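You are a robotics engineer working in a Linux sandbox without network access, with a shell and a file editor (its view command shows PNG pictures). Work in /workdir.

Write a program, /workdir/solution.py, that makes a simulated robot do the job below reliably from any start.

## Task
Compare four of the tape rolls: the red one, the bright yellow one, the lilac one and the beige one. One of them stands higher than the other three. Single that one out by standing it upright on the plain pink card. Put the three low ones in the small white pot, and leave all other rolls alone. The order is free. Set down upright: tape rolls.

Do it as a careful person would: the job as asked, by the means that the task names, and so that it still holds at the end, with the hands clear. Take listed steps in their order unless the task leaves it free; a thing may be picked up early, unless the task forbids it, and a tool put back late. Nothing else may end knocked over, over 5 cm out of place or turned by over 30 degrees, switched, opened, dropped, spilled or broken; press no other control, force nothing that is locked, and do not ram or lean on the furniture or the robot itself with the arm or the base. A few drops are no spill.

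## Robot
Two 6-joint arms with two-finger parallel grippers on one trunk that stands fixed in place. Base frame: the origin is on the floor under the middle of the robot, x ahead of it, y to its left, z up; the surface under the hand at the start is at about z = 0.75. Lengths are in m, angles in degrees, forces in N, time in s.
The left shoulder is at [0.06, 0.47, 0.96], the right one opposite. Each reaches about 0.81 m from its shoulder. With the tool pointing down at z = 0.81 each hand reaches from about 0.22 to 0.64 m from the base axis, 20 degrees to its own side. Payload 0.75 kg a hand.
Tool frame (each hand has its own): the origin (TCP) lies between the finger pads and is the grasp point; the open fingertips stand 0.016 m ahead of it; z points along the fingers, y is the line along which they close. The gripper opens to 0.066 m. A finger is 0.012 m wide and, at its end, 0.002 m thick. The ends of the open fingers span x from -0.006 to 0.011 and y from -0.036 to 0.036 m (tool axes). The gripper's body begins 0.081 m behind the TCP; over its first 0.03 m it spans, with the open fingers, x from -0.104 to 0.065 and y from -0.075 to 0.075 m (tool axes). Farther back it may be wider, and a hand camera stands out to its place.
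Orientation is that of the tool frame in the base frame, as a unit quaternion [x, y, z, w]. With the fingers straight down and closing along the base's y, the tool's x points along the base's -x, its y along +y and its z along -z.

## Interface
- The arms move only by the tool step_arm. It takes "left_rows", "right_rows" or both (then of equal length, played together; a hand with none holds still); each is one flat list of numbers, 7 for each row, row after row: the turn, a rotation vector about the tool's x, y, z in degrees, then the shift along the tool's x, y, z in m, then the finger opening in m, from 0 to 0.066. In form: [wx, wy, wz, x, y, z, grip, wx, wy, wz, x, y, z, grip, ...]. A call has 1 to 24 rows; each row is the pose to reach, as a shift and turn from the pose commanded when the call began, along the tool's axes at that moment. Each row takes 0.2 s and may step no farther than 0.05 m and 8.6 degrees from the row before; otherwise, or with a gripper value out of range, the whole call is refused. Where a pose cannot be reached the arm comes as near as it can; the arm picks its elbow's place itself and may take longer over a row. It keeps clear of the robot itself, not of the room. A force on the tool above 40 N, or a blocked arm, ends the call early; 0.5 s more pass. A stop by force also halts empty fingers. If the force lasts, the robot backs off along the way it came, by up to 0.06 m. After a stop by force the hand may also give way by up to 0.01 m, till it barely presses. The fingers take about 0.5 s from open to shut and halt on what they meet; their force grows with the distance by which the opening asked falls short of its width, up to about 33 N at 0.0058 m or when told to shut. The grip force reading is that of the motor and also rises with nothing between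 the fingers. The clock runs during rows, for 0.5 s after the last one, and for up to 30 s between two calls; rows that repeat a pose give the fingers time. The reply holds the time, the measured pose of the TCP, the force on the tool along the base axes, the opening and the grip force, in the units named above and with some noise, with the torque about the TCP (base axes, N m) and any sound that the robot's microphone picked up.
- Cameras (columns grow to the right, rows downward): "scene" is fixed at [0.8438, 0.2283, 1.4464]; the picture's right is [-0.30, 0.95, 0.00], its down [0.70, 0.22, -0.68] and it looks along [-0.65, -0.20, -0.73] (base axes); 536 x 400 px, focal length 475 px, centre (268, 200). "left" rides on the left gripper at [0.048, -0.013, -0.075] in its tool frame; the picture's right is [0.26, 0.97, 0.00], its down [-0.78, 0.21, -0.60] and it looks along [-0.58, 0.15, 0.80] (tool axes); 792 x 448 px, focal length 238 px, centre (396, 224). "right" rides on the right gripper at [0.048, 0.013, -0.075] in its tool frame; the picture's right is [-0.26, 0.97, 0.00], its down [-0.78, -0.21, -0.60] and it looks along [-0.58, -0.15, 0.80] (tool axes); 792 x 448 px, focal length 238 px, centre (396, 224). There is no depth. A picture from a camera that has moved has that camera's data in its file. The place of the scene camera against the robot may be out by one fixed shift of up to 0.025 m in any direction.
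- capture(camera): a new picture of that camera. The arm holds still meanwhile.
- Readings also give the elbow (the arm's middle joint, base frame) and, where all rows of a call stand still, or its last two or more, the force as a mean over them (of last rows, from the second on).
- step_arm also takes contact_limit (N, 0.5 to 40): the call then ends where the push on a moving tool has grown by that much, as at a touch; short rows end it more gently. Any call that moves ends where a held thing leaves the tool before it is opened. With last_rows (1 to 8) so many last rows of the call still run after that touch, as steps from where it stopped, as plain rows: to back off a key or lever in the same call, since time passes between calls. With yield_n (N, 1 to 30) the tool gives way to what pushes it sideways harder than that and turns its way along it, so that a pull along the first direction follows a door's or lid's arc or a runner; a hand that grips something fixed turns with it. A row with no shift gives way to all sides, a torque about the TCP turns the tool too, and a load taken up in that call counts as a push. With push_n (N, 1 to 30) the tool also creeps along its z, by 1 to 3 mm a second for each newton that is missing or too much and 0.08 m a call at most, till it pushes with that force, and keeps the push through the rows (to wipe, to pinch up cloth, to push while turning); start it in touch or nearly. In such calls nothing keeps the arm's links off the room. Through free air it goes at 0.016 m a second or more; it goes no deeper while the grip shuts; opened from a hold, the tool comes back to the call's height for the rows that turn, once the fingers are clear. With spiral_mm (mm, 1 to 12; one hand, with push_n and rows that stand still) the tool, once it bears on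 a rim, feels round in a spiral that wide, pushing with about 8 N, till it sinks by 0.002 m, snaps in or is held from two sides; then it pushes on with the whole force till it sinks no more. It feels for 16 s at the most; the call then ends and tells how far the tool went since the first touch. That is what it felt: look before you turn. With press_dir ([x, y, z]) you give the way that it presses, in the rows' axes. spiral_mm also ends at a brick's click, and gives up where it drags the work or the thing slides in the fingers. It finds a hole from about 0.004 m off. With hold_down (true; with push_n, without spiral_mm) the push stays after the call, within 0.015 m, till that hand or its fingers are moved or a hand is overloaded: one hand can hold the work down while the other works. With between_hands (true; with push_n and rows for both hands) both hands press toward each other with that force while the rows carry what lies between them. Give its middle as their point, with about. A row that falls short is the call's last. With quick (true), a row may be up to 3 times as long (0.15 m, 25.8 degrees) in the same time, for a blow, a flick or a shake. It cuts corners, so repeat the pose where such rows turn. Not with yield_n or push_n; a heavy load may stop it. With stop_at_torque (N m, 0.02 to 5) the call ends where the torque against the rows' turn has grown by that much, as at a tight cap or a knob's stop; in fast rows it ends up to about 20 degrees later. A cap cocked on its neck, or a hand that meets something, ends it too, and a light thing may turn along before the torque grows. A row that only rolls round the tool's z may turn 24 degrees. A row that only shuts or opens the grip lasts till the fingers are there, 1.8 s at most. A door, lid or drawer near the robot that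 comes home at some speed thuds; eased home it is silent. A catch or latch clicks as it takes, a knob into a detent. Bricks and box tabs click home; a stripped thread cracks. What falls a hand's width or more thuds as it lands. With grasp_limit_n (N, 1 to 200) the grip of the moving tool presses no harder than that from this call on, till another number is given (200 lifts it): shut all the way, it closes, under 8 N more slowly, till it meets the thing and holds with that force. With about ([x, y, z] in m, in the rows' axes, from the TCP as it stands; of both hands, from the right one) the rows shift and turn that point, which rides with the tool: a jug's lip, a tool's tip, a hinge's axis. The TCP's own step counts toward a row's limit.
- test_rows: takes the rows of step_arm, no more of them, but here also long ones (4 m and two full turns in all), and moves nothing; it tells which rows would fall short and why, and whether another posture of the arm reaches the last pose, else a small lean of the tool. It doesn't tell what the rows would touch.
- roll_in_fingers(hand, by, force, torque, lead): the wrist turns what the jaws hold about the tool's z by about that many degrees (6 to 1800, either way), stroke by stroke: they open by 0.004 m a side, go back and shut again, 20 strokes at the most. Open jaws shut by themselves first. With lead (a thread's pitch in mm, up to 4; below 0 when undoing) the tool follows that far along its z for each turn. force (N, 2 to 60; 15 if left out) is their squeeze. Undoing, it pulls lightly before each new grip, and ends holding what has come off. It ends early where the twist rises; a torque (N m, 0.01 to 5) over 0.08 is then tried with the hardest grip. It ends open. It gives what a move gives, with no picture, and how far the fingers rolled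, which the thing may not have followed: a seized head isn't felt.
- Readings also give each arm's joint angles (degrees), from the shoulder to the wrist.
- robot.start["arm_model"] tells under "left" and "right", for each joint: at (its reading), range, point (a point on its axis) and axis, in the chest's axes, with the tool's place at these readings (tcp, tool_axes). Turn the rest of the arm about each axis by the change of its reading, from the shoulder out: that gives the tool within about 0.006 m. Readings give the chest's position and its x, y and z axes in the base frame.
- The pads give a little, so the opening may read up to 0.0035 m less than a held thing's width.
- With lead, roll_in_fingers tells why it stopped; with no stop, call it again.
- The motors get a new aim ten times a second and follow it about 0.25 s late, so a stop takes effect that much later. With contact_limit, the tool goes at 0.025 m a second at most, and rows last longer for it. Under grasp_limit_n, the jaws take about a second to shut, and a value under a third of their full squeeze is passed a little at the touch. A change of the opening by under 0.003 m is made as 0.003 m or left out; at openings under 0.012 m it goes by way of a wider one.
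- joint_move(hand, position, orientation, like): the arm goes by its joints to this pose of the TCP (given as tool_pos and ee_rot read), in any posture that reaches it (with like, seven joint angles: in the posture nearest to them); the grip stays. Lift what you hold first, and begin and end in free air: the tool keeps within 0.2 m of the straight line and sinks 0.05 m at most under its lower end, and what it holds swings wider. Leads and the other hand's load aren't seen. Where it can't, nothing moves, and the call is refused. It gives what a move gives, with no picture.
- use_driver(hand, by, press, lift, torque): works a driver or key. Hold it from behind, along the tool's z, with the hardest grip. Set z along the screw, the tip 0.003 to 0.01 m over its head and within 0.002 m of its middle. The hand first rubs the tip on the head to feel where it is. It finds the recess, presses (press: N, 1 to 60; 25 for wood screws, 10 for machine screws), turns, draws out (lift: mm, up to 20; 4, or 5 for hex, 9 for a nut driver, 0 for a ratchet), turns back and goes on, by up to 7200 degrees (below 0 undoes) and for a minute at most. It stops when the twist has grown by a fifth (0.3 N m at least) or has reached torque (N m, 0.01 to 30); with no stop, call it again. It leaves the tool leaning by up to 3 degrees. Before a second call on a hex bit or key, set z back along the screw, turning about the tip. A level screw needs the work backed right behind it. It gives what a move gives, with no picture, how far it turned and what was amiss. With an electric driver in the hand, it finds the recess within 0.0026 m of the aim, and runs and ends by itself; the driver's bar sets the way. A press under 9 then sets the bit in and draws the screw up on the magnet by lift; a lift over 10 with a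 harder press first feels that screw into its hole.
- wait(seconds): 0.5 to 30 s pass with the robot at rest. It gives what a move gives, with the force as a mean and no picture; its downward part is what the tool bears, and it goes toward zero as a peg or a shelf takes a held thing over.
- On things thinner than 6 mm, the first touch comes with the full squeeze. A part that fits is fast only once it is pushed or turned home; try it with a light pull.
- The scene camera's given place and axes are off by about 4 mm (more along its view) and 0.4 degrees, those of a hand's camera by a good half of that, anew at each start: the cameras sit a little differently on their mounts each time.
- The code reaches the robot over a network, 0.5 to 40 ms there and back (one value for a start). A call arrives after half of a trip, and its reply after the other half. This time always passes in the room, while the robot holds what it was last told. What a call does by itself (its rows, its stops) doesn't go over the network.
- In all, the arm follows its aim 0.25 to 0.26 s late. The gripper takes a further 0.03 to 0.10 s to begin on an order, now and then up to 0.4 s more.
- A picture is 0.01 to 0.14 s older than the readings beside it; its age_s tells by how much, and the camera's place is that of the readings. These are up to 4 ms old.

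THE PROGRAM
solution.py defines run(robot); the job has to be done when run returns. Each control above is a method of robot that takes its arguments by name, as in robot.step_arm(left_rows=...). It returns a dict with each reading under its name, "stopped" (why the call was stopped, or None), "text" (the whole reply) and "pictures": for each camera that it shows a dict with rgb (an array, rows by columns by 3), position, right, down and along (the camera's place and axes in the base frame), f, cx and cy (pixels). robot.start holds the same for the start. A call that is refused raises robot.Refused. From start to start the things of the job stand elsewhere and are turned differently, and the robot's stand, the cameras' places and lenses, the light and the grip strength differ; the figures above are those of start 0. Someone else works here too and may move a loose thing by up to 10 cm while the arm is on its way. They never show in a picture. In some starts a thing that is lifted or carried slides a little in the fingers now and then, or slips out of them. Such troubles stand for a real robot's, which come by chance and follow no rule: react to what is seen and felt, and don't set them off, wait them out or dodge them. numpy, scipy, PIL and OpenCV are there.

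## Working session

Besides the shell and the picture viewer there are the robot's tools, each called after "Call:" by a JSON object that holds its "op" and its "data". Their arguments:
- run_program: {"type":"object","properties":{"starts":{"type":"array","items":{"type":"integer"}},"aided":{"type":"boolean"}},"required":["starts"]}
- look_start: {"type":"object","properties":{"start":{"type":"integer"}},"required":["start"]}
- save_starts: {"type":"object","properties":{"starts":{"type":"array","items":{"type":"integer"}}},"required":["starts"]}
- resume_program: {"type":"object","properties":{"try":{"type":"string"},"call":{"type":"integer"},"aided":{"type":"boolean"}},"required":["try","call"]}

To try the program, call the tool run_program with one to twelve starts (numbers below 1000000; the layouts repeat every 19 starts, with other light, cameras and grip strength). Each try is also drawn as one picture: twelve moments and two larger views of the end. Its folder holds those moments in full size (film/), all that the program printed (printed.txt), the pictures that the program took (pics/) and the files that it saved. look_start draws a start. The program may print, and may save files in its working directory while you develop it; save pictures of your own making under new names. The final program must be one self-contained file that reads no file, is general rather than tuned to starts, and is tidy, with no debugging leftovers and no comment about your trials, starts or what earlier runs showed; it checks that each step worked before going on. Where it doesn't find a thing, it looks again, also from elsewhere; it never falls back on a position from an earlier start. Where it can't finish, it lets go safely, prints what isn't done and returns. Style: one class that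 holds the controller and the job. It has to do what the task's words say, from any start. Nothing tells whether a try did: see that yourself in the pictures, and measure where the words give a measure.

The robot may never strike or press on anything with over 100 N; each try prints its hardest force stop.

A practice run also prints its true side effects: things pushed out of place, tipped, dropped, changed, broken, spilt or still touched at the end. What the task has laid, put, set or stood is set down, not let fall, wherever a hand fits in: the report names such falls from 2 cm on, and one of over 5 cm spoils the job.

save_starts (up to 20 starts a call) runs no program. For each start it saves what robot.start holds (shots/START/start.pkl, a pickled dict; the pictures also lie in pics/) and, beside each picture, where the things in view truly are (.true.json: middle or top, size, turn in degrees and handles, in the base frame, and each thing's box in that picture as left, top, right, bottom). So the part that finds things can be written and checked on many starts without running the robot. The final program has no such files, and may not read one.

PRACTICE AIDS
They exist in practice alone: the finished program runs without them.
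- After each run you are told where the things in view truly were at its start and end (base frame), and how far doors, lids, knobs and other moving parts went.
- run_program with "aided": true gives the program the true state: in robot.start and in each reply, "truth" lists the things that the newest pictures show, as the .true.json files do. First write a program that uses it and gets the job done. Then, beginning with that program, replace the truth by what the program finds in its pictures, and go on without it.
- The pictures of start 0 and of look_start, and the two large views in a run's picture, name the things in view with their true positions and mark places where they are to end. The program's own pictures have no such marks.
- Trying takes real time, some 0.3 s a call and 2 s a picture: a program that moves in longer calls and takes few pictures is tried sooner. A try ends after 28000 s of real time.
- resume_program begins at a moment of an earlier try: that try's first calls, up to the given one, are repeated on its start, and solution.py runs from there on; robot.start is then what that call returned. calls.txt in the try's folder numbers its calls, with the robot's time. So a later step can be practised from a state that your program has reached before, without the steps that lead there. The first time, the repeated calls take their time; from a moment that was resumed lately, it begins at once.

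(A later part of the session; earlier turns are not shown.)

View /workdir/shots/0/pics/000_left.png

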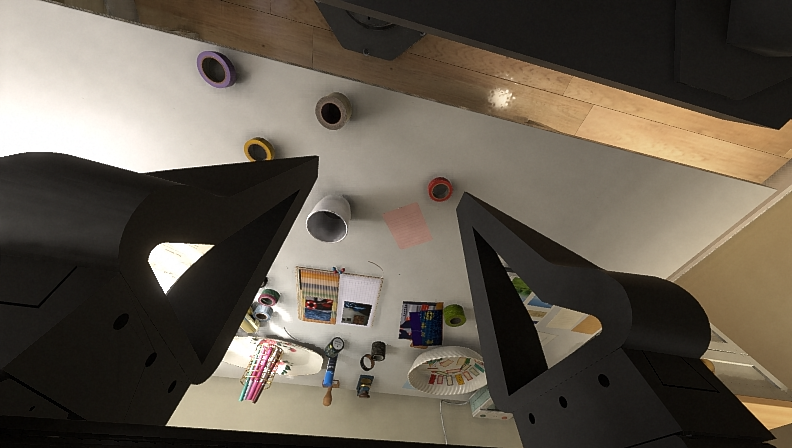

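View /workdir/shots/7/pics/000_right.png

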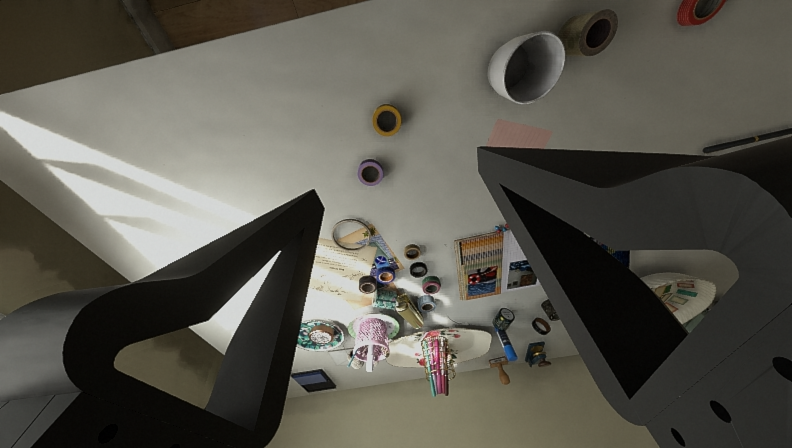

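```bash
mkdir -p /workdir/dev; cd /workdir; cat > dev/base.py <<'E'
import numpy as np, pickle, json
from scipy.spatial.transform import Rotation as Rot
DOWN=np.diag([-1.,1.,-1.])
def Rz(d): return Rot.from_euler('z',d,degrees=True).as_matrix()
class B:
    def __init__(s,robot):
        s.r=robot; s.last=robot.start; s.grip={'left':0.066,'right':0.066}; s.log=[]
        s.truth={}; s.up(robot.start)
        s.cmd={h:s.pose(h) for h in ('left','right')}
    def up(s,rep):
        for t in rep.get('truth') or []:
            s.truth[t['name']]=t
        if 'left_tool_pos' in rep: s.last=rep
        return rep
    def pose(s,h):
        return np.array(s.last[h+'_tool_pos']),Rot.from_quat(s.last[h+'_ee_rot']).as_matrix()
    def go(s,h,p,R=None,grip=None,step=0.03,hold=0,**kw):
        p0,R0=s.cmd[h]
        if R is None: R=R0
        if grip is not None: s.grip[h]=grip
        d=R0.T@(np.array(p)-p0); w=Rot.from_matrix(R0.T@R).as_rotvec(degrees=True)
        n=int(max(1,np.ceil(np.linalg.norm(d)/step),np.ceil(np.linalg.norm(w)/8)))
        rows=[]
        for i in list(range(1,n+1))+[n]*hold:
            rows+=list(w*i/n)+list(d*i/n)+[s.grip[h]]
        rep=s.up(s.r.step_arm(**{h+'_rows':[float(x) for x in rows]},**kw))
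        s.cmd[h]=(np.array(p,float),R)
        q,Q=s.pose(h)
        print(h,'t',rep['t'],'cmd',np.round(p,4),'err mm',np.round((q-p)*1000,1),'rot',np.round(Rot.from_matrix(Q@R.T).as_rotvec(degrees=True),2),'F',rep[h+'_contact_force'],'w',rep[h+'_width'],rep[h+'_grip_force'],rep['stopped'],list(rep.get('pictures') or []))
        return rep
    def cap(s,c,tag=''):
        rep=s.up(s.r.capture(camera=c))
        s.log.append(dict(tag=tag,cam=c,pic=rep['pictures'][c],truth=rep.get('truth'),state={k:v for k,v in s.last.items() if k not in('pictures','truth','text','arm_model')}))
        return rep
    def save(s):
        pickle.dump(s.log,open('log.pkl','wb'))
E
cat > dev/e1.py <<'E'
def run(robot):
    b=B(robot)
    print(type(robot.start['truth']), str(robot.start['truth'])[:300])
    rep=b.go('left',[0.33,0.12,1.0],DOWN)
    print(rep['text']); print(rep.keys())
    rep=b.cap('left','a'); print(rep['text']); print(rep.keys())
    # view the left gripper with the right camera
    b.go('right',[0.30,-0.14,1.0],DOWN)
    for g in (0.066,0.043,0.02,0.0):
        b.go('left',[0.40,0.12,1.0],DOWN,grip=g,hold=3)
        b.cap('left','g%d'%(g*1000)); b.cap('scene','g%d'%(g*1000))
    b.go('left',[0.386,0.235,0.90],DOWN,grip=0.066)
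    for z in (0.87,0.84,0.81,0.79):
        b.go('left',[0.386,0.235,z],DOWN); b.cap('left','red%d'%(z*1000))
    p=np.array([0.386,0.235,0.81])
    b.go('left',p)
    for ax in range(3):
        for d in (2,2,2,2,-2,-2,-2,-2,-2,-2,2,2):
            p=p.copy(); p[ax]+=d/1000
            b.go('left',p)
    b.go('left',[0.386,0.235,0.9])
    for z in (0.93,0.88,0.85):
        b.go('left',[0.47,0.05,z]); b.cap('left','pot%d'%(z*1000))
    b.go('left',[0.47,0.05,0.95])
    b.save()
E
cat dev/base.py dev/e1.py > solution.py
```

```text
(no output)
```

Call:
{"op": "run_program", "data": {"starts": [0], "aided": true}}

```text
start 0: the program ran to its end; ended at 48 s after 69 calls; force stops 0; side effects: none; picture: runs/002_start0/film.png
truly, at the start (base frame, m): wide map tape roll middle [0.292, 0.039, 0.772], turned 49.0 degrees; pink journalling card middle [0.487, 0.201, 0.75], turned 125.0 degrees; spare red tape roll middle [0.386, 0.235, 0.757], turned 92.0 degrees; spare lilac tape roll middle [0.279, -0.129, 0.757], turned -81.0 degrees; spare mustard tape roll middle [0.386, -0.082, 0.757], turned -62.0 degrees; small white pot middle [0.47, 0.05, 0.785], turned 77.0 degrees; double-sided tape roll middle [0.588, -0.238, 0.754], turned 177.0 degrees; small kraft tape roll middle [0.66, -0.123, 0.756], turned -168.0 degrees; playground photo middle [0.661, -0.208, 0.751], its own corners [[0.599, -0.18, 0.751], [0.613, -0.256, 0.751], [0.723, -0.235, 0.751], [0.709, -0.16, 0.751]], 100% lying open; botanical book page middle [0.658, -0.228, 0.75], its own corners [[0.57, -0.19, 0.75], [0.605, -0.308, 0.75], [0.747, -0.266, 0.75], [0.712, -0.148, 0.75]], 100% lying open
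truly, at the end (base frame, m): wide map tape roll middle [0.292, 0.039, 0.772], turned 49.0 degrees; pink journalling card middle [0.435, 0.125, 0.75], turned 125.0 degrees; spare red tape roll middle [0.386, 0.235, 0.757], turned 92.0 degrees; white cup top [0.47, 0.05, 0.754], turned 77.0 degrees; spare lilac tape roll middle [0.279, -0.129, 0.757], turned -81.0 degrees; spare mustard tape roll middle [0.386, -0.082, 0.757], turned -62.0 degrees; small white pot middle [0.47, 0.05, 0.785], turned 77.0 degrees; bead page marker middle [0.643, 0.063, 0.755], turned to 0.4 degrees (shut -100.0, open 100.0); bead page marker middle [0.642, 0.079, 0.755], turned to 0.4 degrees (shut -100.0, open 100.0); curl of backing paper middle [0.616, 0.162, 0.753], its own corners [[0.645, 0.172, 0.75], [0.597, 0.135, 0.75], [0.597, 0.135, 0.756], [0.645, 0.172, 0.756]], 77% lying open; small kraft tape roll middle [0.66, -0.123, 0.756], turned -168.0 degrees; checked page middle [0.758, 0.032, 0.757], turned to -0.0 degrees (shut 0.0, open 180.0); tea-stained page middle [0.758, 0.03, 0.756], turned to -0.0 degrees (shut 0.0, open 180.0); blue page middle [0.759, 0.028, 0.755], turned to -0.0 degrees (shut 0.0, open 180.0); journal middle [0.759, 0.026, 0.752], turned -88.0 degrees; squared page middle [0.755, 0.129, 0.754], turned to 180.0 degrees (shut 0.0, open 180.0)
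truly, parts that move: bead page marker turns from -100 (shut) to 100 (open) degrees: 0.4 at the start, 0.4 to 0.4 on the way, 0.4 at the end; bead page marker turns from -100 (shut) to 100 (open) degrees: 0.4 at the start, 0.4 to 0.4 on the way, 0.4 at the end; squared page turns from 0 (shut) to 180 (open) degrees: 180 at the start, 180 to 180 on the way, 180 at the end; journal front cover turns from 0 (shut) to 180 (open) degrees: 180 at the start, 180 to 180 on the way, 180 at the end; checked page turns from 0 (shut) to 180 (open) degrees: -0 at the start, -0 to -0 on the way, -0 at the end; tea-stained page turns from 0 (shut) to 180 (open) degrees: -0 at the start, -0 to -0 on the way, -0 at the end; blue page turns from 0 (shut) to 180 (open) degrees: -0 at the start, -0 to -0 on the way, -0 at the end
0.0657 0.1 None []
left t 30.9 cmd [0.386 0.231 0.81 ] err mm [-2.4  0.8 -4.6] rot [-0.23  0.57  0.11] F [-5.7, 5.2, -3.3] w 0.0657 0.1 None []
left t 31.6 cmd [0.386 0.233 0.81 ] err mm [-2.3 -1.3 -4.4] rot [-0.23  0.57  0.  ] F [2.5, -3.1, -4.1] w 0.0657 0.1 None []
left t 32.4 cmd [0.386 0.235 0.81 ] err mm [-1.4 -2.  -4.4] rot [-0.23  0.57  0.  ] F [6.4, -5.9, -2.0] w 0.0657 0.0 None []
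left t 33.1 cmd [0.386 0.235 0.812] err mm [-1.7 -1.5 -6.5] rot [-0.11  0.69  0.  ] F [7.1, -5.2, -6.1] w 0.0657 0.1 None []
left t 33.8 cmd [0.386 0.235 0.814] err mm [-2.3 -1.3 -8.5] rot [0.  0.8 0. ] F [7.9, -6.4, -8.2] w 0.0657 0.0 None []
left t 34.5 cmd [0.386 0.235 0.816] err mm [ -3.3  -0.5 -10.3] rot [0.23 1.15 0.  ] F [7.2, -6.1, -8.4] w 0.0657 0.1 None []
left t 35.2 cmd [0.386 0.235 0.818] err mm [ -3.6  -0.2 -10.4] rot [0.23 1.15 0.  ] F [5.4, -4.1, -8.5] w 0.0657 0.0 None []
left t 36.0 cmd [0.386 0.235 0.816] err mm [-3.5 -0.2 -8.2] rot [0.23 1.15 0.  ] F [5.3, -4.0, -5.7] w 0.0657 0.1 None []
left t 36.7 cmd [0.386 0.235 0.814] err mm [-3.1 -0.6 -6.3] rot [0.11 1.03 0.  ] F [5.2, -3.9, -3.3] w 0.0657 0.0 None []
left t 37.4 cmd [0.386 0.235 0.812] err mm [-2.4 -1.1 -4. ] rot [-0.11  0.8   0.  ] F [2.1, -1.2, -1.8] w 0.0657 0.1 None []
left t 38.1 cmd [0.386 0.235 0.81 ] err mm [-1.3 -1.8 -2.2] rot [-0.23  0.57  0.  ] F [3.5, -2.9, -0.9] w 0.0657 0.1 None []
left t 38.8 cmd [0.386 0.235 0.808] err mm [-0.4 -2.3 -0.2] rot [-0.46  0.34  0.  ] F [3.5, -3.0, 1.2] w 0.0657 0.0 None []
left t 39.6 cmd [0.386 0.235 0.806] err mm [ 0.2 -2.9  1.7] rot [-0.57  0.11  0.  ] F [4.2, -3.7, 2.9] w 0.0657 0.2 None []
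left t 40.3 cmd [0.386 0.235 0.808] err mm [ 0.2 -2.8 -0.4] rot [-0.57  0.11  0.  ] F [2.9, -3.2, -1.8] w 0.0657 0.1 None []
left t 41.0 cmd [0.386 0.235 0.81 ] err mm [-0.3 -2.5 -2.4] rot [-0.46  0.23  0.  ] F [3.8, -3.1, -2.6] w 0.0657 0.1 None []
left t 42.1 cmd [0.386 0.235 0.9  ] err mm [ -5.3   0.7 -13. ] rot [0.34 1.49 0.  ] F [0.6, -0.2, -8.5] w 0.0657 0.3 None []
left t 44.2 cmd [0.47 0.05 0.93] err mm [-2.9  4.8  2.1] rot [-0.46  0.    0.  ] F [-9.5, 11.5, -0.9] w 0.0657 0.1 None []
left t 45.2 cmd [0.47 0.05 0.88] err mm [ -5.1   6.9 -22.2] rot [1.26 1.83 0.11] F [27.3, -26.7, -1.6] w 0.0657 0.1 None []
left t 46.1 cmd [0.47 0.05 0.85] err mm [ -5.8   7.5 -17.6] rot [0.92 1.38 0.11] F [21.3, -20.4, -2.5] w 0.0657 0.0 None []
left t 47.5 cmd [0.47 0.05 0.95] err mm [ -2.9   4.4 -16. ] rot [-0.57 -0.11  0.  ] F [-9.0, 8.9, 0.3] w 0.0657 0.1 None []
```

```bash
cd /workdir; ls runs/002_start0 runs/002_start0/pics | head -60; cat runs/002_start0/printed.txt | cut -c1-200 | head -110; head -5 runs/002_start0/calls.txt | cut -c1-300
```

```text
runs/002_start0:
calls.txt
film
film.png
log.pkl
pics
printed.txt
solution.py

runs/002_start0/pics:
000_left.json
000_left.png
000_right.json
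000_right.png
000_scene.json
000_scene.png
002_left.json
002_left.png
005_left.json
005_left.png
006_scene.json
006_scene.png
008_left.json
008_left.png
009_scene.json
009_scene.png
011_left.json
011_left.png
012_scene.json
012_scene.png
014_left.json
014_left.png
015_scene.json
015_scene.png
018_left.json
018_left.png
020_left.json
020_left.png
022_left.json
022_left.png
025_left.json
025_left.png
070_left.json
070_left.png
073_left.json
073_left.png
075_left.json
075_left.png
<class 'list'> [{'name': 'wide map tape roll', 'centre': [0.292, 0.039, 0.772], 'size': [0.043, 0.043, 0.045], 'yaw': 49.0, 'tilt': 0, 'foot_top_z': [0.75, 0.795]}, {'name': 'pink journalling card', '
left t 1.5 cmd [0.33 0.12 1.  ] err mm [-1.6 -0.7  5.8] rot [-0.57 -0.34  0.  ] F [0.5, -2.9, 5.2] w 0.0659 0.1 None []
t: 1.5
left_tool_pos: [0.3284, 0.1193, 1.0058]
left_ee_rot: [0.0, 1.0, -0.005, 0.003]
left_contact_force: [0.5, -2.9, 5.2]
left_ft_torque: [0.31, 0.14, 0.0]
left_width: 0.0659
left_grip_force: 0.1
left_joint angles: [52.5, 16.1, 0.0, 78.9, 0.2, 84.4, 52.4]
left_elbow: [0.145, 0.3589, 1.2322]
right_tool_pos: [0.3397, -0.0965, 1.0297]
right_ee_rot: [-0.001, 1.0, -0.002, -0.004]
right_contact_force: [1.0, 2.8, 2.0]
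right_ft_torque: [-0.14, 0.01, -0.02]
right_width: 0.0659
right_grip_force: 0.0
right_joint angles: [53.1, 22.3, 0.0, 65.0, 0.2, 93.3, 52.9]
right_elbow: [0.162, -0.335, 1.2149]
left joints allow a turn about the tool's z of: [220.0, -120.0]
chest position: [0.0001, 0.0, 0.96]
chest axes: [[1.0, 0.0, 0.0], [0.0, 1.0, 0.0], [0.0, 0.0, 1.0]]
dict_keys(['stopped', 'text', 't', 'left_tool_pos', 'left_ee_rot', 'left_contact_force', 'left_ft_torque', 'left_width', 'left_grip_force', 'left_joint angles', 'left_elbow', 'right_tool_pos', 'right_
taken
dict_keys(['stopped', 'text', 'taken', 'truth', 'pictures'])
right t 2.6 cmd [ 0.3  -0.14  1.  ] err mm [ 2.   1.  -7.4] rot [-1.03  0.92  0.11] F [10.7, 12.2, 2.2] w 0.0659 0.1 None []
left t 4.3 cmd [0.4  0.12 1.  ] err mm [-1.5 -0.6  2.3] rot [-0.46 -0.11  0.  ] F [-14.3, 14.9, -7.1] w 0.0659 0.1 None []
left t 5.9 cmd [0.4  0.12 1.  ] err mm [-1.  -0.1  2.5] rot [-0.34 -0.23  0.  ] F [-10.0, 12.7, -4.3] w 0.0429 0.0 None []
left t 7.5 cmd [0.4  0.12 1.  ] err mm [-1.8 -0.9  2.4] rot [-0.46  0.    0.  ] F [-8.7, 8.5, -3.0] w 0.0199 0.0 None []
left t 9.1 cmd [0.4  0.12 1.  ] err mm [-1.3 -0.5  2.6] rot [-0.34  0.    0.  ] F [-13.3, 14.2, -6.4] w 0.0 26.4 None []
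left t 10.9 cmd [0.386 0.235 0.9  ] err mm [-1.9 -2.8 -9.8] rot [ 0.34  1.15 -0.11] F [12.9, -9.4, -2.9] w 0.0657 0.1 None []
left t 11.8 cmd [0.386 0.235 0.87 ] err mm [ 0.3 -3.7  5.9] rot [-0.92 -0.46 -0.11] F [1.0, -1.5, 6.5] w 0.0657 0.1 None []
left t 12.8 cmd [0.386 0.235 0.84 ] err mm [ 0.9 -4.   6. ] rot [-0.92 -0.46  0.  ] F [1.8, -0.5, 6.1] w 0.0657 0.1 None []
left t 13.5 cmd [0.386 0.235 0.81 ] err mm [ 0.4 -3.4  6.2] rot [-0.92 -0.46  0.11] F [1.1, -1.0, 5.6] w 0.0657 0.2 None []
left t 14.3 cmd [0.386 0.235 0.79 ] err mm [ 0.6 -3.7  6.8] rot [-0.92 -0.46  0.11] F [1.1, -1.0, 4.5] w 0.0657 0.0 None []
left t 15.1 cmd [0.386 0.235 0.81 ] err mm [ -6.4   1.1 -13. ] rot [0.46 1.38 0.11] F [-0.2, -0.5, -9.6] w 0.0657 0.0 None []
left t 15.8 cmd [0.388 0.235 0.81 ] err mm [ -7.    0.3 -11.7] rot [0.34 1.38 0.  ] F [-1.9, -0.4, -8.6] w 0.0657 0.1 None []
left t 16.5 cmd [0.39  0.235 0.81 ] err mm [-5.8 -1.5 -9.1] rot [0.23 1.03 0.  ] F [-4.0, 1.4, -6.1] w 0.0657 0.1 None []
left t 17.2 cmd [0.392 0.235 0.81 ] err mm [-4.5 -1.8 -7. ] rot [ 0.    0.8  -0.11] F [-4.4, 2.9, -4.4] w 0.0657 0.0 None []
left t 17.9 cmd [0.394 0.235 0.81 ] err mm [-4.2 -1.6 -5.4] rot [-0.11  0.69 -0.11] F [-5.8, 2.3, -4.6] w 0.0657 0.1 None []
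left t 18.6 cmd [0.392 0.235 0.81 ] err mm [-2.1 -1.6 -5.3] rot [-0.11  0.69 -0.11] F [1.6, -1.6, -3.3] w 0.0657 0.0 None []
left t 19.4 cmd [0.39  0.235 0.81 ] err mm [-0.6 -1.3 -5.6] rot [-0.11  0.8  -0.11] F [9.2, -6.3, -4.2] w 0.0657 0.1 None []
left t 20.1 cmd [0.388 0.235 0.81 ] err mm [-1.7 -0.2 -7.7] rot [0.11 1.03 0.  ] F [11.2, -6.1, -3.1] w 0.0657 0.0 None []
left t 20.8 cmd [0.386 0.235 0.81 ] err mm [-1.9  0.4 -9.1] rot [0.23 1.15 0.  ] F [12.3, -7.1, -5.4] w 0.0657 0.2 None []
left t 21.5 cmd [0.384 0.235 0.81 ] err mm [ -2.2   0.4 -10.2] rot [0.34 1.26 0.  ] F [12.5, -8.1, -6.4] w 0.0657 0.1 None []
left t 22.2 cmd [0.382 0.235 0.81 ] err mm [ -1.8   0.6 -10.1] rot [0.34 1.26 0.  ] F [12.9, -8.1, -6.2] w 0.0657 0.0 None []
left t 23.0 cmd [0.384 0.235 0.81 ] err mm [ -3.9   0.6 -10. ] rot [0.34 1.26 0.  ] F [8.0, -5.2, -8.8] w 0.0657 0.0 None []
left t 23.7 cmd [0.386 0.235 0.81 ] err mm [-5.7  0.5 -9.6] rot [0.34 1.26 0.  ] F [-1.6, 1.1, -8.4] w 0.0657 0.2 None []
left t 24.4 cmd [0.386 0.237 0.81 ] err mm [-4.7 -0.4 -9.3] rot [0.34 1.15 0.  ] F [5.5, -5.0, -6.6] w 0.0657 0.0 None []
left t 25.1 cmd [0.386 0.239 0.81 ] err mm [-3.5 -1.  -9.1] rot [ 0.34  1.15 -0.11] F [8.0, -7.0, -6.3] w 0.0657 0.0 None []
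left t 25.9 cmd [0.386 0.241 0.81 ] err mm [-3.3 -1.  -9.8] rot [ 0.23  1.26 -0.11] F [11.6, -9.9, -5.6] w 0.0657 0.1 None []
left t 26.6 cmd [0.386 0.243 0.81 ] err mm [-3.  -0.8 -9.5] rot [ 0.23  1.26 -0.11] F [12.3, -10.3, -6.7] w 0.0657 0.0 None []
left t 27.3 cmd [0.386 0.241 0.81 ] err mm [-3.   1.3 -9.4] rot [ 0.23  1.26 -0.11] F [7.2, -4.1, -5.8] w 0.0657 0.1 None []
left t 28.0 cmd [0.386 0.239 0.81 ] err mm [-3.5  2.3 -9.1] rot [0.34 1.26 0.  ] F [-0.5, 1.6, -7.3] w 0.0657 0.0 None []
left t 28.7 cmd [0.386 0.237 0.81 ] err mm [-3.6  1.8 -8.2] rot [0.23 1.15 0.  ] F [-2.0, 2.6, -7.2] w 0.0657 0.1 None []
left t 29.5 cmd [0.386 0.235 0.81 ] err mm [-3.   1.6 -6.7] rot [0.   0.92 0.  ] F [-3.4, 3.7, -5.4] w 0.0657 0.2 None []
left t 30.2 cmd [0.386 0.233 0.81 ] err mm [-2.4  1.4 -5.7] rot [-0.11  0.8   0.11] F [-4.4, 3.5, -4.6] w 0.0657 0.1 None []
left t 30.9 cmd [0.386 0.231 0.81 ] err mm [-2.4  0.8 -4.6] rot [-0.23  0.57  0.11] F [-5.7, 5.2, -3.3] w 0.0657 0.1 None []
left t 31.6 cmd [0.386 0.233 0.81 ] err mm [-2.3 -1.3 -4.4] rot [-0.23  0.57  0.  ] F [2.5, -3.1, -4.1] w 0.0657 0.1 None []
left t 32.4 cmd [0.386 0.235 0.81 ] err mm [-1.4 -2.  -4.4] rot [-0.23  0.57  0.  ] F [6.4, -5.9, -2.0] w 0.0657 0.0 None []
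left t 33.1 cmd [0.386 0.235 0.812] err mm [-1.7 -1.5 -6.5] rot [-0.11  0.69  0.  ] F [7.1, -5.2, -6.1] w 0.0657 0.1 None []
left t 33.8 cmd [0.386 0.235 0.814] err mm [-2.3 -1.3 -8.5] rot [0.  0.8 0. ] F [7.9, -6.4, -8.2] w 0.0657 0.0 None []
left t 34.5 cmd [0.386 0.235 0.816] err mm [ -3.3  -0.5 -10.3] rot [0.23 1.15 0.  ] F [7.2, -6.1, -8.4] w 0.0657 0.1 None []
left t 35.2 cmd [0.386 0.235 0.818] err mm [ -3.6  -0.2 -10.4] rot [0.23 1.15 0.  ] F [5.4, -4.1, -8.5] w 0.0657 0.0 None []
left t 36.0 cmd [0.386 0.235 0.816] err mm [-3.5 -0.2 -8.2] rot [0.23 1.15 0.  ] F [5.3, -4.0, -5.7] w 0.0657 0.1 None []
left t 36.7 cmd [0.386 0.235 0.814] err mm [-3.1 -0.6 -6.3] rot [0.11 1.03 0.  ] F [5.2, -3.9, -3.3] w 0.0657 0.0 None []
left t 37.4 cmd [0.386 0.235 0.812] err mm [-2.4 -1.1 -4. ] rot [-0.11  0.8   0.  ] F [2.1, -1.2, -1.8] w 0.0657 0.1 None []
left t 38.1 cmd [0.386 0.235 0.81 ] err mm [-1.3 -1.8 -2.2] rot [-0.23  0.57  0.  ] F [3.5, -2.9, -0.9] w 0.0657 0.1 None []
left t 38.8 cmd [0.386 0.235 0.808] err mm [-0.4 -2.3 -0.2] rot [-0.46  0.34  0.  ] F [3.5, -3.0, 1.2] w 0.0657 0.0 None []
left t 39.6 cmd [0.386 0.235 0.806] err mm [ 0.2 -2.9  1.7] rot [-0.57  0.11  0.  ] F [4.2, -3.7, 2.9] w 0.0657 0.2 None []
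left t 40.3 cmd [0.386 0.235 0.808] err mm [ 0.2 -2.8 -0.4] rot [-0.57  0.11  0.  ] F [2.9, -3.2, -1.8] w 0.0657 0.1 None []
left t 41.0 cmd [0.386 0.235 0.81 ] err mm [-0.3 -2.5 -2.4] rot [-0.46  0.23  0.  ] F [3.8, -3.1, -2.6] w 0.0657 0.1 None []
left t 42.1 cmd [0.386 0.235 0.9  ] err mm [ -5.3   0.7 -13. ] rot [0.34 1.49 0.  ] F [0.6, -0.2, -8.5] w 0.0657 0.3 None []
left t 44.2 cmd [0.47 0.05 0.93] err mm [-2.9  4.8  2.1] rot [-0.46  0.    0.  ] F [-9.5, 11.5, -0.9] w 0.0657 0.1 None []
left t 45.2 cmd [0.47 0.05 0.88] err mm [ -5.1   6.9 -22.2] rot [1.26 1.83 0.11] F [27.3, -26.7, -1.6] w 0.0657 0.1 None []
left t 46.1 cmd [0.47 0.05 0.85] err mm [ -5.8   7.5 -17.6] rot [0.92 1.38 0.11] F [21.3, -20.4, -2.5] w 0.0657 0.0 None []
left t 47.5 cmd [0.47 0.05 0.95] err mm [ -2.9   4.4 -16. ] rot [-0.57 -0.11  0.  ] F [-9.0, 8.9, 0.3] w 0.0657 0.1 None []
1 1.5 s step_arm
2 1.5 s capture
3 2.6 s step_arm
4 4.3 s step_arm
5 4.4 s capture
```

```bash
cd /workdir; cat > dev/mont.py <<'E'
import sys
from PIL import Image
out=sys.argv[1]; cols=int(sys.argv[2]); sc=float(sys.argv[3]); fs=sys.argv[4:]
ims=[Image.open(f).convert('RGB') for f in fs]
ims=[i.resize((int(i.width*sc),int(i.height*sc)),Image.LANCZOS) for i in ims]
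w=max(i.width for i in ims); h=max(i.height for i in ims)
W=Image.new('RGB',(w*cols,h*((len(ims)+cols-1)//cols)))
for k,i in enumerate(ims): W.paste(i,(w*(k%cols),h*(k//cols)))
W.save(out)
E
P=runs/002_start0/pics; python3 dev/mont.py pics/a.png 2 1 $P/018_left.png $P/022_left.png $P/025_left.png $P/070_left.png $P/075_left.png $P/014_left.png
python3 -c "
from PIL import Image
import numpy as np
W=Image.new('RGB',(1440,1440//2))
for k,n in enumerate(['006','015']):
    a=np.array(Image.open('$P/%s_scene.png'%n).crop((220,20,400,200)).resize((720,720),Image.BICUBIC)).astype(float)
    W.paste(Image.fromarray((255*(a/255)**0.5).astype('uint8')),(720*k,0))
W.save('pics/b.png')
"
```

```text
(no output)
```

View /workdir/pics/a.png

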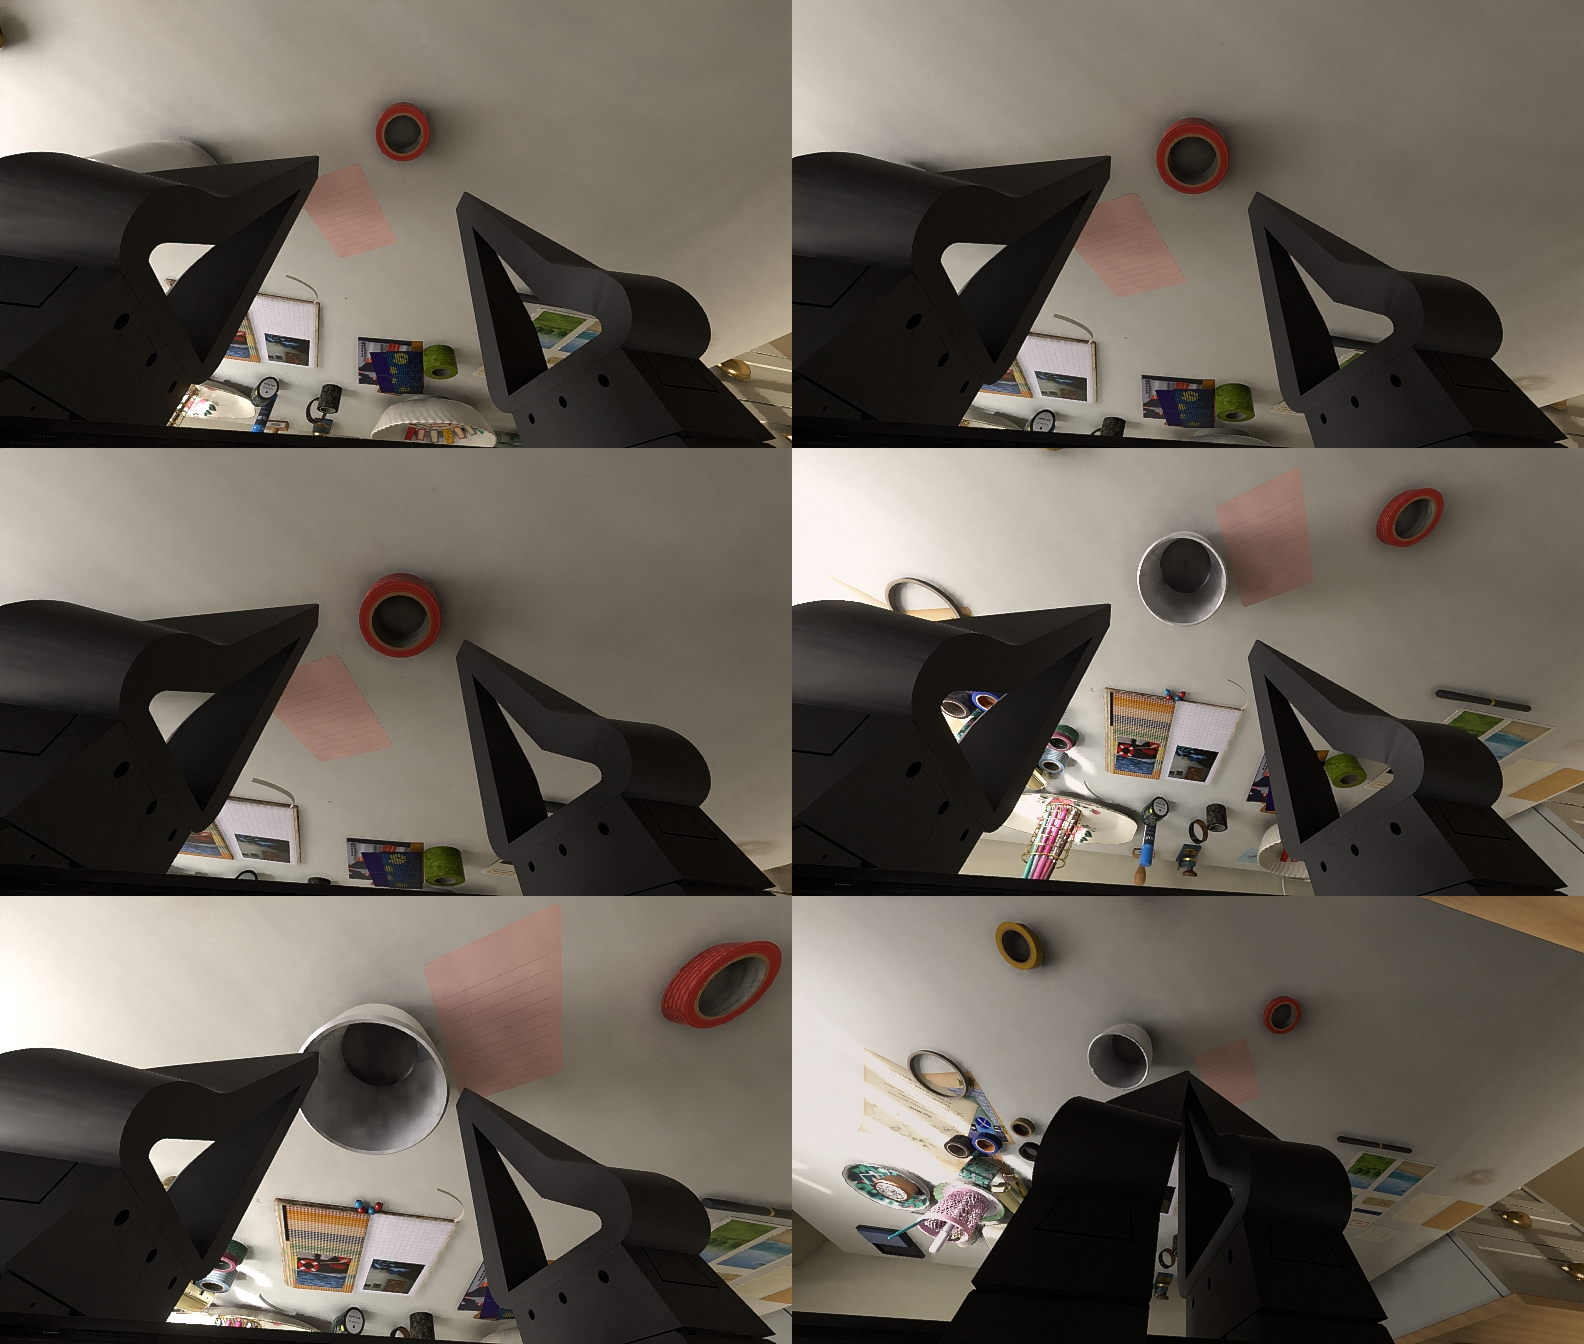

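View /workdir/pics/b.png

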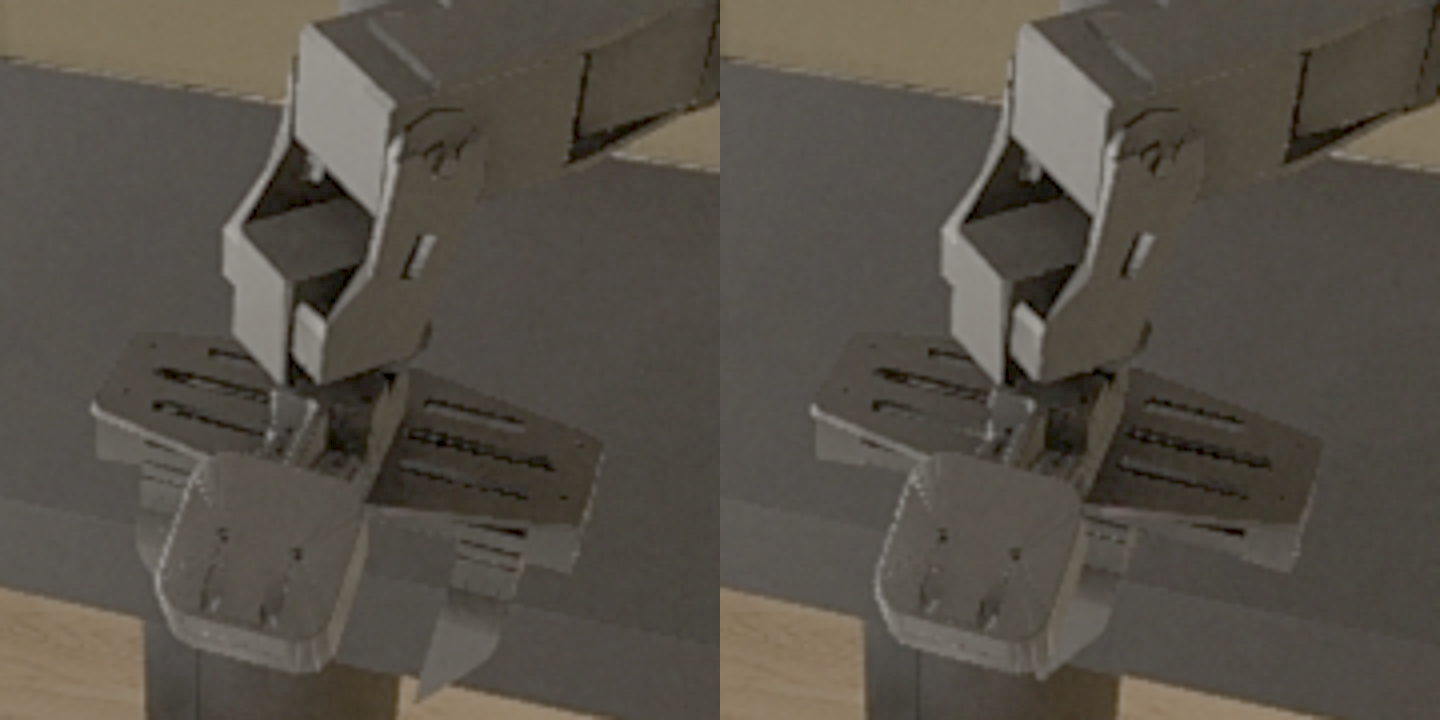

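```bash
cd /workdir; cat > dev/e2.py <<'E'
def run(robot):
    b=B(robot)
    cam=np.array(robot.start['pictures']['scene']['position'])
    b.go('right',[0.30,-0.35,1.03],DOWN)
    tp=np.array([0.42,-0.05,0.75]); v=tp-cam; p=cam+0.40*v; v/=np.linalg.norm(v)
    z=np.cross([0,0,1],v); z/=np.linalg.norm(z)
    if z[1]>0: z=-z
    for tag,x in (('x',v),('y',np.cross(v,z))):
        R=np.column_stack([x,np.cross(z,x),z])
        q=p+0.03*z
        try:
            rep=b.up(robot.joint_move(hand='left',position=list(q),orientation=list(Rot.from_matrix(R).as_quat())))
        except robot.Refused as e:
            print('refused',e); continue
        print(rep['text'])
        b.cmd['left']=(q,R)
        for g in (0.043,0.0):
            b.go('left',q,R,grip=g,hold=3); b.cap('scene',tag+str(g))
    b.save()
E
cat dev/base.py dev/e2.py > solution.py
```

```text
(no output)
```

Call:
{"op": "run_program", "data": {"starts": [0], "aided": true}}

```text
start 0: the program ran to its end; ended at 2 s after 3 calls; force stops 0; side effects: none; picture: runs/003_start0/film.png
truly, at the start (base frame, m): wide map tape roll middle [0.292, 0.039, 0.772], turned 49.0 degrees; pink journalling card middle [0.487, 0.201, 0.75], turned 125.0 degrees; spare red tape roll middle [0.386, 0.235, 0.757], turned 92.0 degrees; spare lilac tape roll middle [0.279, -0.129, 0.757], turned -81.0 degrees; spare mustard tape roll middle [0.386, -0.082, 0.757], turned -62.0 degrees; small white pot middle [0.47, 0.05, 0.785], turned 77.0 degrees; double-sided tape roll middle [0.588, -0.238, 0.754], turned 177.0 degrees; small kraft tape roll middle [0.66, -0.123, 0.756], turned -168.0 degrees; playground photo middle [0.661, -0.208, 0.751], its own corners [[0.599, -0.18, 0.751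], [0.613, -0.256, 0.751], [0.723, -0.235, 0.751], [0.709, -0.16, 0.751]], 100% lying open; botanical book page middle [0.658, -0.228, 0.75], its own corners [[0.57, -0.19, 0.75], [0.605, -0.308, 0.75], [0.747, -0.266, 0.75], [0.712, -0.148, 0.75]], 100% lying open
truly, at the end (base frame, m): wide map tape roll middle [0.292, 0.039, 0.772], turned 49.0 degrees; pink journalling card middle [0.487, 0.201, 0.75], turned 125.0 degrees; spare red tape roll middle [0.386, 0.235, 0.757], turned 92.0 degrees; white cup top [0.47, 0.05, 0.754], turned 77.0 degrees; spare lilac tape roll middle [0.279, -0.129, 0.757], turned -81.0 degrees; spare mustard tape roll middle [0.386, -0.082, 0.757], turned -62.0 degrees; small white pot middle [0.47, 0.05, 0.785], turned 77.0 degrees; double-sided tape roll middle [0.588, -0.238, 0.754], turned 177.0 degrees
right t 2.4 cmd [ 0.3  -0.35  1.03] err mm [ 2.2  0.  -2.4] rot [ 0.11  0.46 -0.11] F [11.9, 6.5, 3.2] w 0.0659 0.1 None []
refused it found no way there; nothing moved
refused it found no way there; nothing moved
```

```bash
cd /workdir; cat > dev/kin.py <<'E'
import numpy as np
from scipy.spatial.transform import Rotation as Rot
class Kin:
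    def __init__(s,m,chest):
        k=[0,1,3,4,5,6]; s.k=k
        s.at=np.radians(np.array(m['at'])[k]); s.pt=np.array(m['point'])[k]+chest
        s.ax=np.array(m['axis'])[k]; s.ax/=np.linalg.norm(s.ax,axis=1)[:,None]
        s.rng=np.radians(np.array(m['range'])[k]); s.tcp=np.array(m['tcp'])+chest
        s.R=Rot.from_matrix(np.array(m['tool_axes']).T).as_matrix()
    def fk(s,q):
        R=np.eye(3); t=np.zeros(3); A=[];P=[]
        for a,p,d in zip(s.ax,s.pt,q-s.at):
            A.append(R@a); P.append(R@p+t)
            Q=Rot.from_rotvec(a*d).as_matrix()
            t=t+R@(p-Q@p); R=R@Q
        x=R@s.tcp+t; A=np.array(A); P=np.array(P)
        return x,R@s.R,np.vstack([np.cross(A,x-P).T,A.T])
    def ik(s,p,R,q):
        q=q.copy()
        for _ in range(60):
            x,Q,J=s.fk(q); e=np.r_[p-x,Rot.from_matrix(R@Q.T).as_rotvec()]
            if np.abs(e).max()<1e-6: break
            d=np.linalg.solve(J.T@J+1e-6*np.eye(6),J.T@e); q+=d*min(1,0.4/np.abs(d).max())
        return q,np.abs(e).max()
E
cat > dev/t1.py <<'E'
import sys; sys.path.insert(0,'dev')
from kin import *; import pickle
st=pickle.load(open('shots/0/start.pkl','rb'))
K=Kin(st['arm_model']['left'],np.array(st['chest position']))
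for e in pickle.load(open('runs/002_start0/log.pkl','rb')):
    s=e['state']; q=np.radians(np.array(s['left_joint angles'])[K.k]); x,R,J=K.fk(q)
    print(e['tag'],np.round((x-s['left_tool_pos'])*1000,1),np.round((Rot.from_matrix(R)*Rot.from_quat(s['left_ee_rot']).inv()).as_rotvec(degrees=True),2),s['left_joint angles'])
cam=np.array(st['pictures']['scene']['position'])
tp=np.array([0.42,-0.05,0.75])
for fr in (0.4,0.5,0.6):
  v=tp-cam; p=cam+fr*v; v/=np.linalg.norm(v)
  h=np.cross([0,0,1],v); h/=np.linalg.norm(h); u=np.cross(v,h)
  for a in range(0,360,30):
    z=h*np.cos(np.radians(a))+u*np.sin(np.radians(a))
    for tag,x in (('x',v),('y',np.cross(v,z)),('-y',-np.cross(v,z))):
        R=np.column_stack([x,np.cross(z,x),z]); q,e=K.ik(p+.03*z,R,K.at)
        if e<1e-4 and (q>K.rng[:,0]).all() and (q<K.rng[:,1]).all(): print(fr,a,tag,z.round(2),np.degrees(q).round())
E
python3 dev/t1.py
```

```text
a [-0.   0.1  0. ] [-0.02  0.09 -0.03] [52.5, 16.1, 0.0, 78.9, 0.2, 84.4, 52.4]
g66 [ 0.1 -0.  -0.2] [-0.03  0.   -0.05] [45.9, 26.2, 0.0, 64.0, 0.3, 89.4, 45.8]
g66 [ 0.1 -0.  -0.2] [-0.03  0.   -0.05] [45.9, 26.2, 0.0, 64.0, 0.3, 89.4, 45.8]
g43 [-0.1  0.2  0.1] [ 0.06  0.05 -0.05] [45.9, 26.2, 0.0, 63.9, 0.1, 89.6, 45.8]
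g43 [-0.1  0.2  0.1] [ 0.06  0.05 -0.05] [45.9, 26.2, 0.0, 63.9, 0.1, 89.6, 45.8]
g20 [ 0.2 -0.  -0.1] [-0.03  0.03 -0.05] [45.9, 26.3, 0.0, 63.8, 0.4, 89.6, 45.8]
g20 [ 0.2 -0.  -0.1] [-0.03  0.03 -0.05] [45.9, 26.3, 0.0, 63.8, 0.4, 89.6, 45.8]
g0 [ 0.3  0.  -0.1] [ 0.06 -0.04 -0.05] [45.9, 26.4, 0.0, 63.6, 0.2, 89.8, 45.8]
g0 [ 0.3  0.  -0.1] [ 0.06 -0.04 -0.05] [45.9, 26.4, 0.0, 63.6, 0.2, 89.8, 45.8]
red870 [0.6 0.5 0.3] [ 0.05 -0.07  0.12] [35.9, 16.8, 0.0, 104.1, 0.5, 58.2, 35.6]
red840 [ 0.2  0.4 -0.1] [ 0.   -0.04  0.  ] [35.9, 20.0, 0.0, 105.9, 0.6, 53.2, 35.5]
red810 [ 0.2  0.2 -0.3] [ 0.03 -0.05 -0.07] [35.9, 23.4, 0.0, 107.4, 0.6, 48.3, 35.5]
red790 [ 0.1  0.3 -0.3] [-0.01 -0.02  0.02] [35.9, 25.9, 0.0, 107.9, 0.7, 45.3, 35.5]
pot930 [0.5 0.2 0.2] [-0.1  -0.05  0.06] [45.4, 59.4, 0.0, 17.0, 0.4, 103.2, 45.5]
pot880 [0.5 0.3 0.6] [-0.04 -0.12  0.04] [45.4, 58.0, 0.0, 34.0, 0.4, 90.1, 45.5]
pot850 [-0.2 -0.3  0.3] [-0.05 -0.02 -0.02] [45.5, 57.7, 0.0, 39.5, 0.4, 84.4, 45.5]
0.4 0 x [ 0.55 -0.84  0.  ] [ 22.  50.  28.  73.  36. -34.]
0.4 0 y [ 0.55 -0.84  0.  ] [22. 50. 28. 74. 36. 56.]
0.4 0 -y [ 0.55 -0.84  0.  ] [  22.   50.   28.   73.   36. -124.]
0.4 330 x [ 0.81 -0.5  -0.29] [29. 49. 20.  4. 38. 29.]
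0.4 330 y [ 0.81 -0.5  -0.29] [ 29.  49.  20.   4.  38. 119.]
0.4 330 -y [ 0.81 -0.5  -0.29] [ 29.  49.  20.   4.  38. -61.]
0.5 0 x [ 0.55 -0.84  0.  ] [ 27.  40.  60. 107.  32. -73.]
0.5 0 y [ 0.55 -0.84  0.  ] [ 27.  40.  60. 107.  32.  17.]
0.5 0 -y [ 0.55 -0.84  0.  ] [ 27.  40.  60. -73. -32.  17.]
0.5 30 x [ 0.14 -0.95  0.29] [ 22.  61.  30. 110.  62. -69.]
0.5 30 y [ 0.14 -0.95  0.29] [ 22.  61.  30. 110.  62.  21.]
0.5 30 -y [ 0.14 -0.95  0.29] [ 22.  61.  30. -70. -62.  21.]
0.5 330 x [ 0.81 -0.5  -0.29] [ 34.  36.  57. -10.  14.  43.]
0.5 330 y [ 0.81 -0.5  -0.29] [ 34.  36.  57. -10.  14. 133.]
0.5 330 -y [ 0.81 -0.5  -0.29] [ 34.  36.  57. -11.  14. -47.]
0.6 0 x [ 0.55 -0.84  0.  ] [  31.   40.   74.  131.   34. -101.]
0.6 0 y [ 0.55 -0.84  0.  ] [ 31.  40.  74. 131.  35. -11.]
0.6 30 x [ 0.14 -0.95  0.29] [ 26.  56.  54. 120.  66. -90.]
0.6 30 y [ 0.14 -0.95  0.29] [ 26.  56.  54. 120.  66.   1.]
0.6 300 x [ 0.86 -0.03 -0.51] [ 46.  46.  46. -51.  51.  84.]
0.6 300 y [ 0.86 -0.03 -0.51] [ 46.  46.  46. -51.  50. 174.]
0.6 300 -y [ 0.86 -0.03 -0.51] [ 46.  46.  46. -51.  51.  -6.]
0.6 330 x [ 0.81 -0.5  -0.29] [ 40.  35.  72. -94.   8. 128.]
0.6 330 -y [ 0.81 -0.5  -0.29] [ 40.  35.  72. -94.   8.  38.]
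```

```bash
cd /workdir; cat > dev/t2.py <<'E'
import json,numpy as np
K={'wide map tape roll':'tall','pink journalling card':'card','small white pot':'pot','spare red tape roll':'red','spare lilac tape roll':'lilac','spare mustard tape roll':'yel'}
for s in range(19):
    A={}
    for c in ('scene','left','right'):
        for t in json.load(open(f'shots/{s}/pics/000_{c}.true.json'))['things']: A[t['name']]=t
    o=''
    P={}
    for k,v in K.items():
        p=np.array(A[k]['centre'][:2]); P[v]=p; o+=f" {v} {np.linalg.norm(p-[.06,.47]):.2f}/{np.linalg.norm(p-[.06,-.47]):.2f}"
    m=sorted((round(float(np.linalg.norm(P[a]-P[b])),3),a,b) for a in P for b in P if a<b)[:2]
    print(s,o,m)
E
python3 dev/t2.py
cat > dev/e2.py <<'E'
def run(robot):
    b=B(robot)
    cam=np.array(robot.start['pictures']['scene']['position'])
    b.go('right',[0.25,-0.40,1.0],DOWN)
    tp=np.array([0.42,-0.05,0.75]); v=tp-cam; p=cam+0.40*v; v/=np.linalg.norm(v)
    z=np.cross([0,0,1],v); z/=np.linalg.norm(z)
    if z[1]>0: z=-z
    b.go('left',[0.45,0.2,1.08],Rot.from_euler('y',-45,degrees=True).as_matrix()@DOWN)
    for tag,x in (('x',v),('y',np.cross(v,z))):
        R=np.column_stack([x,np.cross(z,x),z])
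        q=p+0.03*z
        b.go('left',q,R)
        for g in (0.043,0.0):
            b.go('left',q,R,grip=g,hold=3); b.cap('scene',tag+str(g))
    b.save()
E
cat dev/base.py dev/e2.py > solution.py
```

```text
0  tall 0.49/0.56 card 0.50/0.80 pot 0.59/0.66 red 0.40/0.78 lilac 0.64/0.41 yel 0.64/0.51 [(0.107, 'card', 'red'), (0.117, 'lilac', 'yel')]
1  tall 0.55/0.46 card 0.45/0.79 pot 0.59/0.59 red 0.37/0.69 lilac 0.78/0.30 yel 0.59/0.48 [(0.072, 'tall', 'yel'), (0.117, 'pot', 'yel')]
2  tall 0.51/0.53 card 0.43/0.76 pot 0.56/0.60 red 0.43/0.63 lilac 0.70/0.45 yel 0.60/0.42 [(0.107, 'red', 'tall'), (0.108, 'tall', 'yel')]
3  tall 0.46/0.62 card 0.59/0.77 pot 0.67/0.65 red 0.54/0.54 lilac 0.71/0.50 yel 0.68/0.42 [(0.084, 'lilac', 'yel'), (0.093, 'red', 'tall')]
4  tall 0.48/0.59 card 0.43/0.70 pot 0.71/0.55 red 0.51/0.75 lilac 0.68/0.43 yel 0.60/0.62 [(0.097, 'card', 'red'), (0.115, 'pot', 'yel')]
5  tall 0.57/0.56 card 0.52/0.74 pot 0.77/0.53 red 0.42/0.74 lilac 0.84/0.40 yel 0.62/0.47 [(0.097, 'tall', 'yel'), (0.105, 'card', 'red')]
6  tall 0.52/0.57 card 0.51/0.70 pot 0.74/0.62 red 0.39/0.79 lilac 0.86/0.44 yel 0.63/0.47 [(0.121, 'tall', 'yel'), (0.133, 'card', 'tall')]
7  tall 0.50/0.59 card 0.64/0.61 pot 0.59/0.52 red 0.38/0.72 lilac 0.84/0.45 yel 0.76/0.41 [(0.088, 'lilac', 'yel'), (0.088, 'pot', 'tall')]
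8  tall 0.66/0.58 card 0.51/0.71 pot 0.76/0.50 red 0.37/0.74 lilac 0.72/0.37 yel 0.67/0.43 [(0.069, 'lilac', 'yel'), (0.124, 'pot', 'tall')]
9  tall 0.51/0.64 card 0.62/0.74 pot 0.70/0.59 red 0.51/0.77 lilac 0.77/0.51 yel 0.55/0.53 [(0.1, 'lilac', 'pot'), (0.104, 'tall', 'yel')]
10  tall 0.45/0.55 card 0.46/0.74 pot 0.58/0.58 red 0.36/0.67 lilac 0.69/0.40 yel 0.56/0.51 [(0.094, 'pot', 'yel'), (0.12, 'red', 'tall')]
11  tall 0.38/0.66 card 0.57/0.73 pot 0.69/0.56 red 0.45/0.76 lilac 0.83/0.44 yel 0.58/0.52 [(0.121, 'card', 'red'), (0.133, 'pot', 'yel')]
12  tall 0.43/0.62 card 0.49/0.82 pot 0.60/0.63 red 0.39/0.77 lilac 0.79/0.38 yel 0.61/0.48 [(0.117, 'card', 'red'), (0.15, 'pot', 'yel')]
13  tall 0.53/0.60 card 0.46/0.74 pot 0.59/0.67 red 0.38/0.69 lilac 0.69/0.46 yel 0.66/0.40 [(0.091, 'lilac', 'yel'), (0.1, 'pot', 'tall')]
14  tall 0.56/0.48 card 0.50/0.66 pot 0.64/0.55 red 0.40/0.71 lilac 0.72/0.38 yel 0.67/0.44 [(0.072, 'lilac', 'yel'), (0.104, 'pot', 'yel')]
15  tall 0.49/0.59 card 0.58/0.68 pot 0.68/0.61 red 0.43/0.78 lilac 0.78/0.37 yel 0.59/0.54 [(0.096, 'tall', 'yel'), (0.126, 'card', 'pot')]
16  tall 0.68/0.62 card 0.58/0.71 pot 0.76/0.55 red 0.48/0.82 lilac 0.80/0.40 yel 0.64/0.50 [(0.108, 'pot', 'tall'), (0.127, 'card', 'tall')]
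17  tall 0.46/0.64 card 0.61/0.62 pot 0.71/0.55 red 0.50/0.78 lilac 0.81/0.30 yel 0.65/0.48 [(0.114, 'pot', 'yel'), (0.119, 'card', 'pot')]
18  tall 0.58/0.55 card 0.55/0.77 pot 0.76/0.52 red 0.64/0.64 lilac 0.81/0.39 yel 0.67/0.46 [(0.112, 'tall', 'yel'), (0.117, 'red', 'tall')]
```

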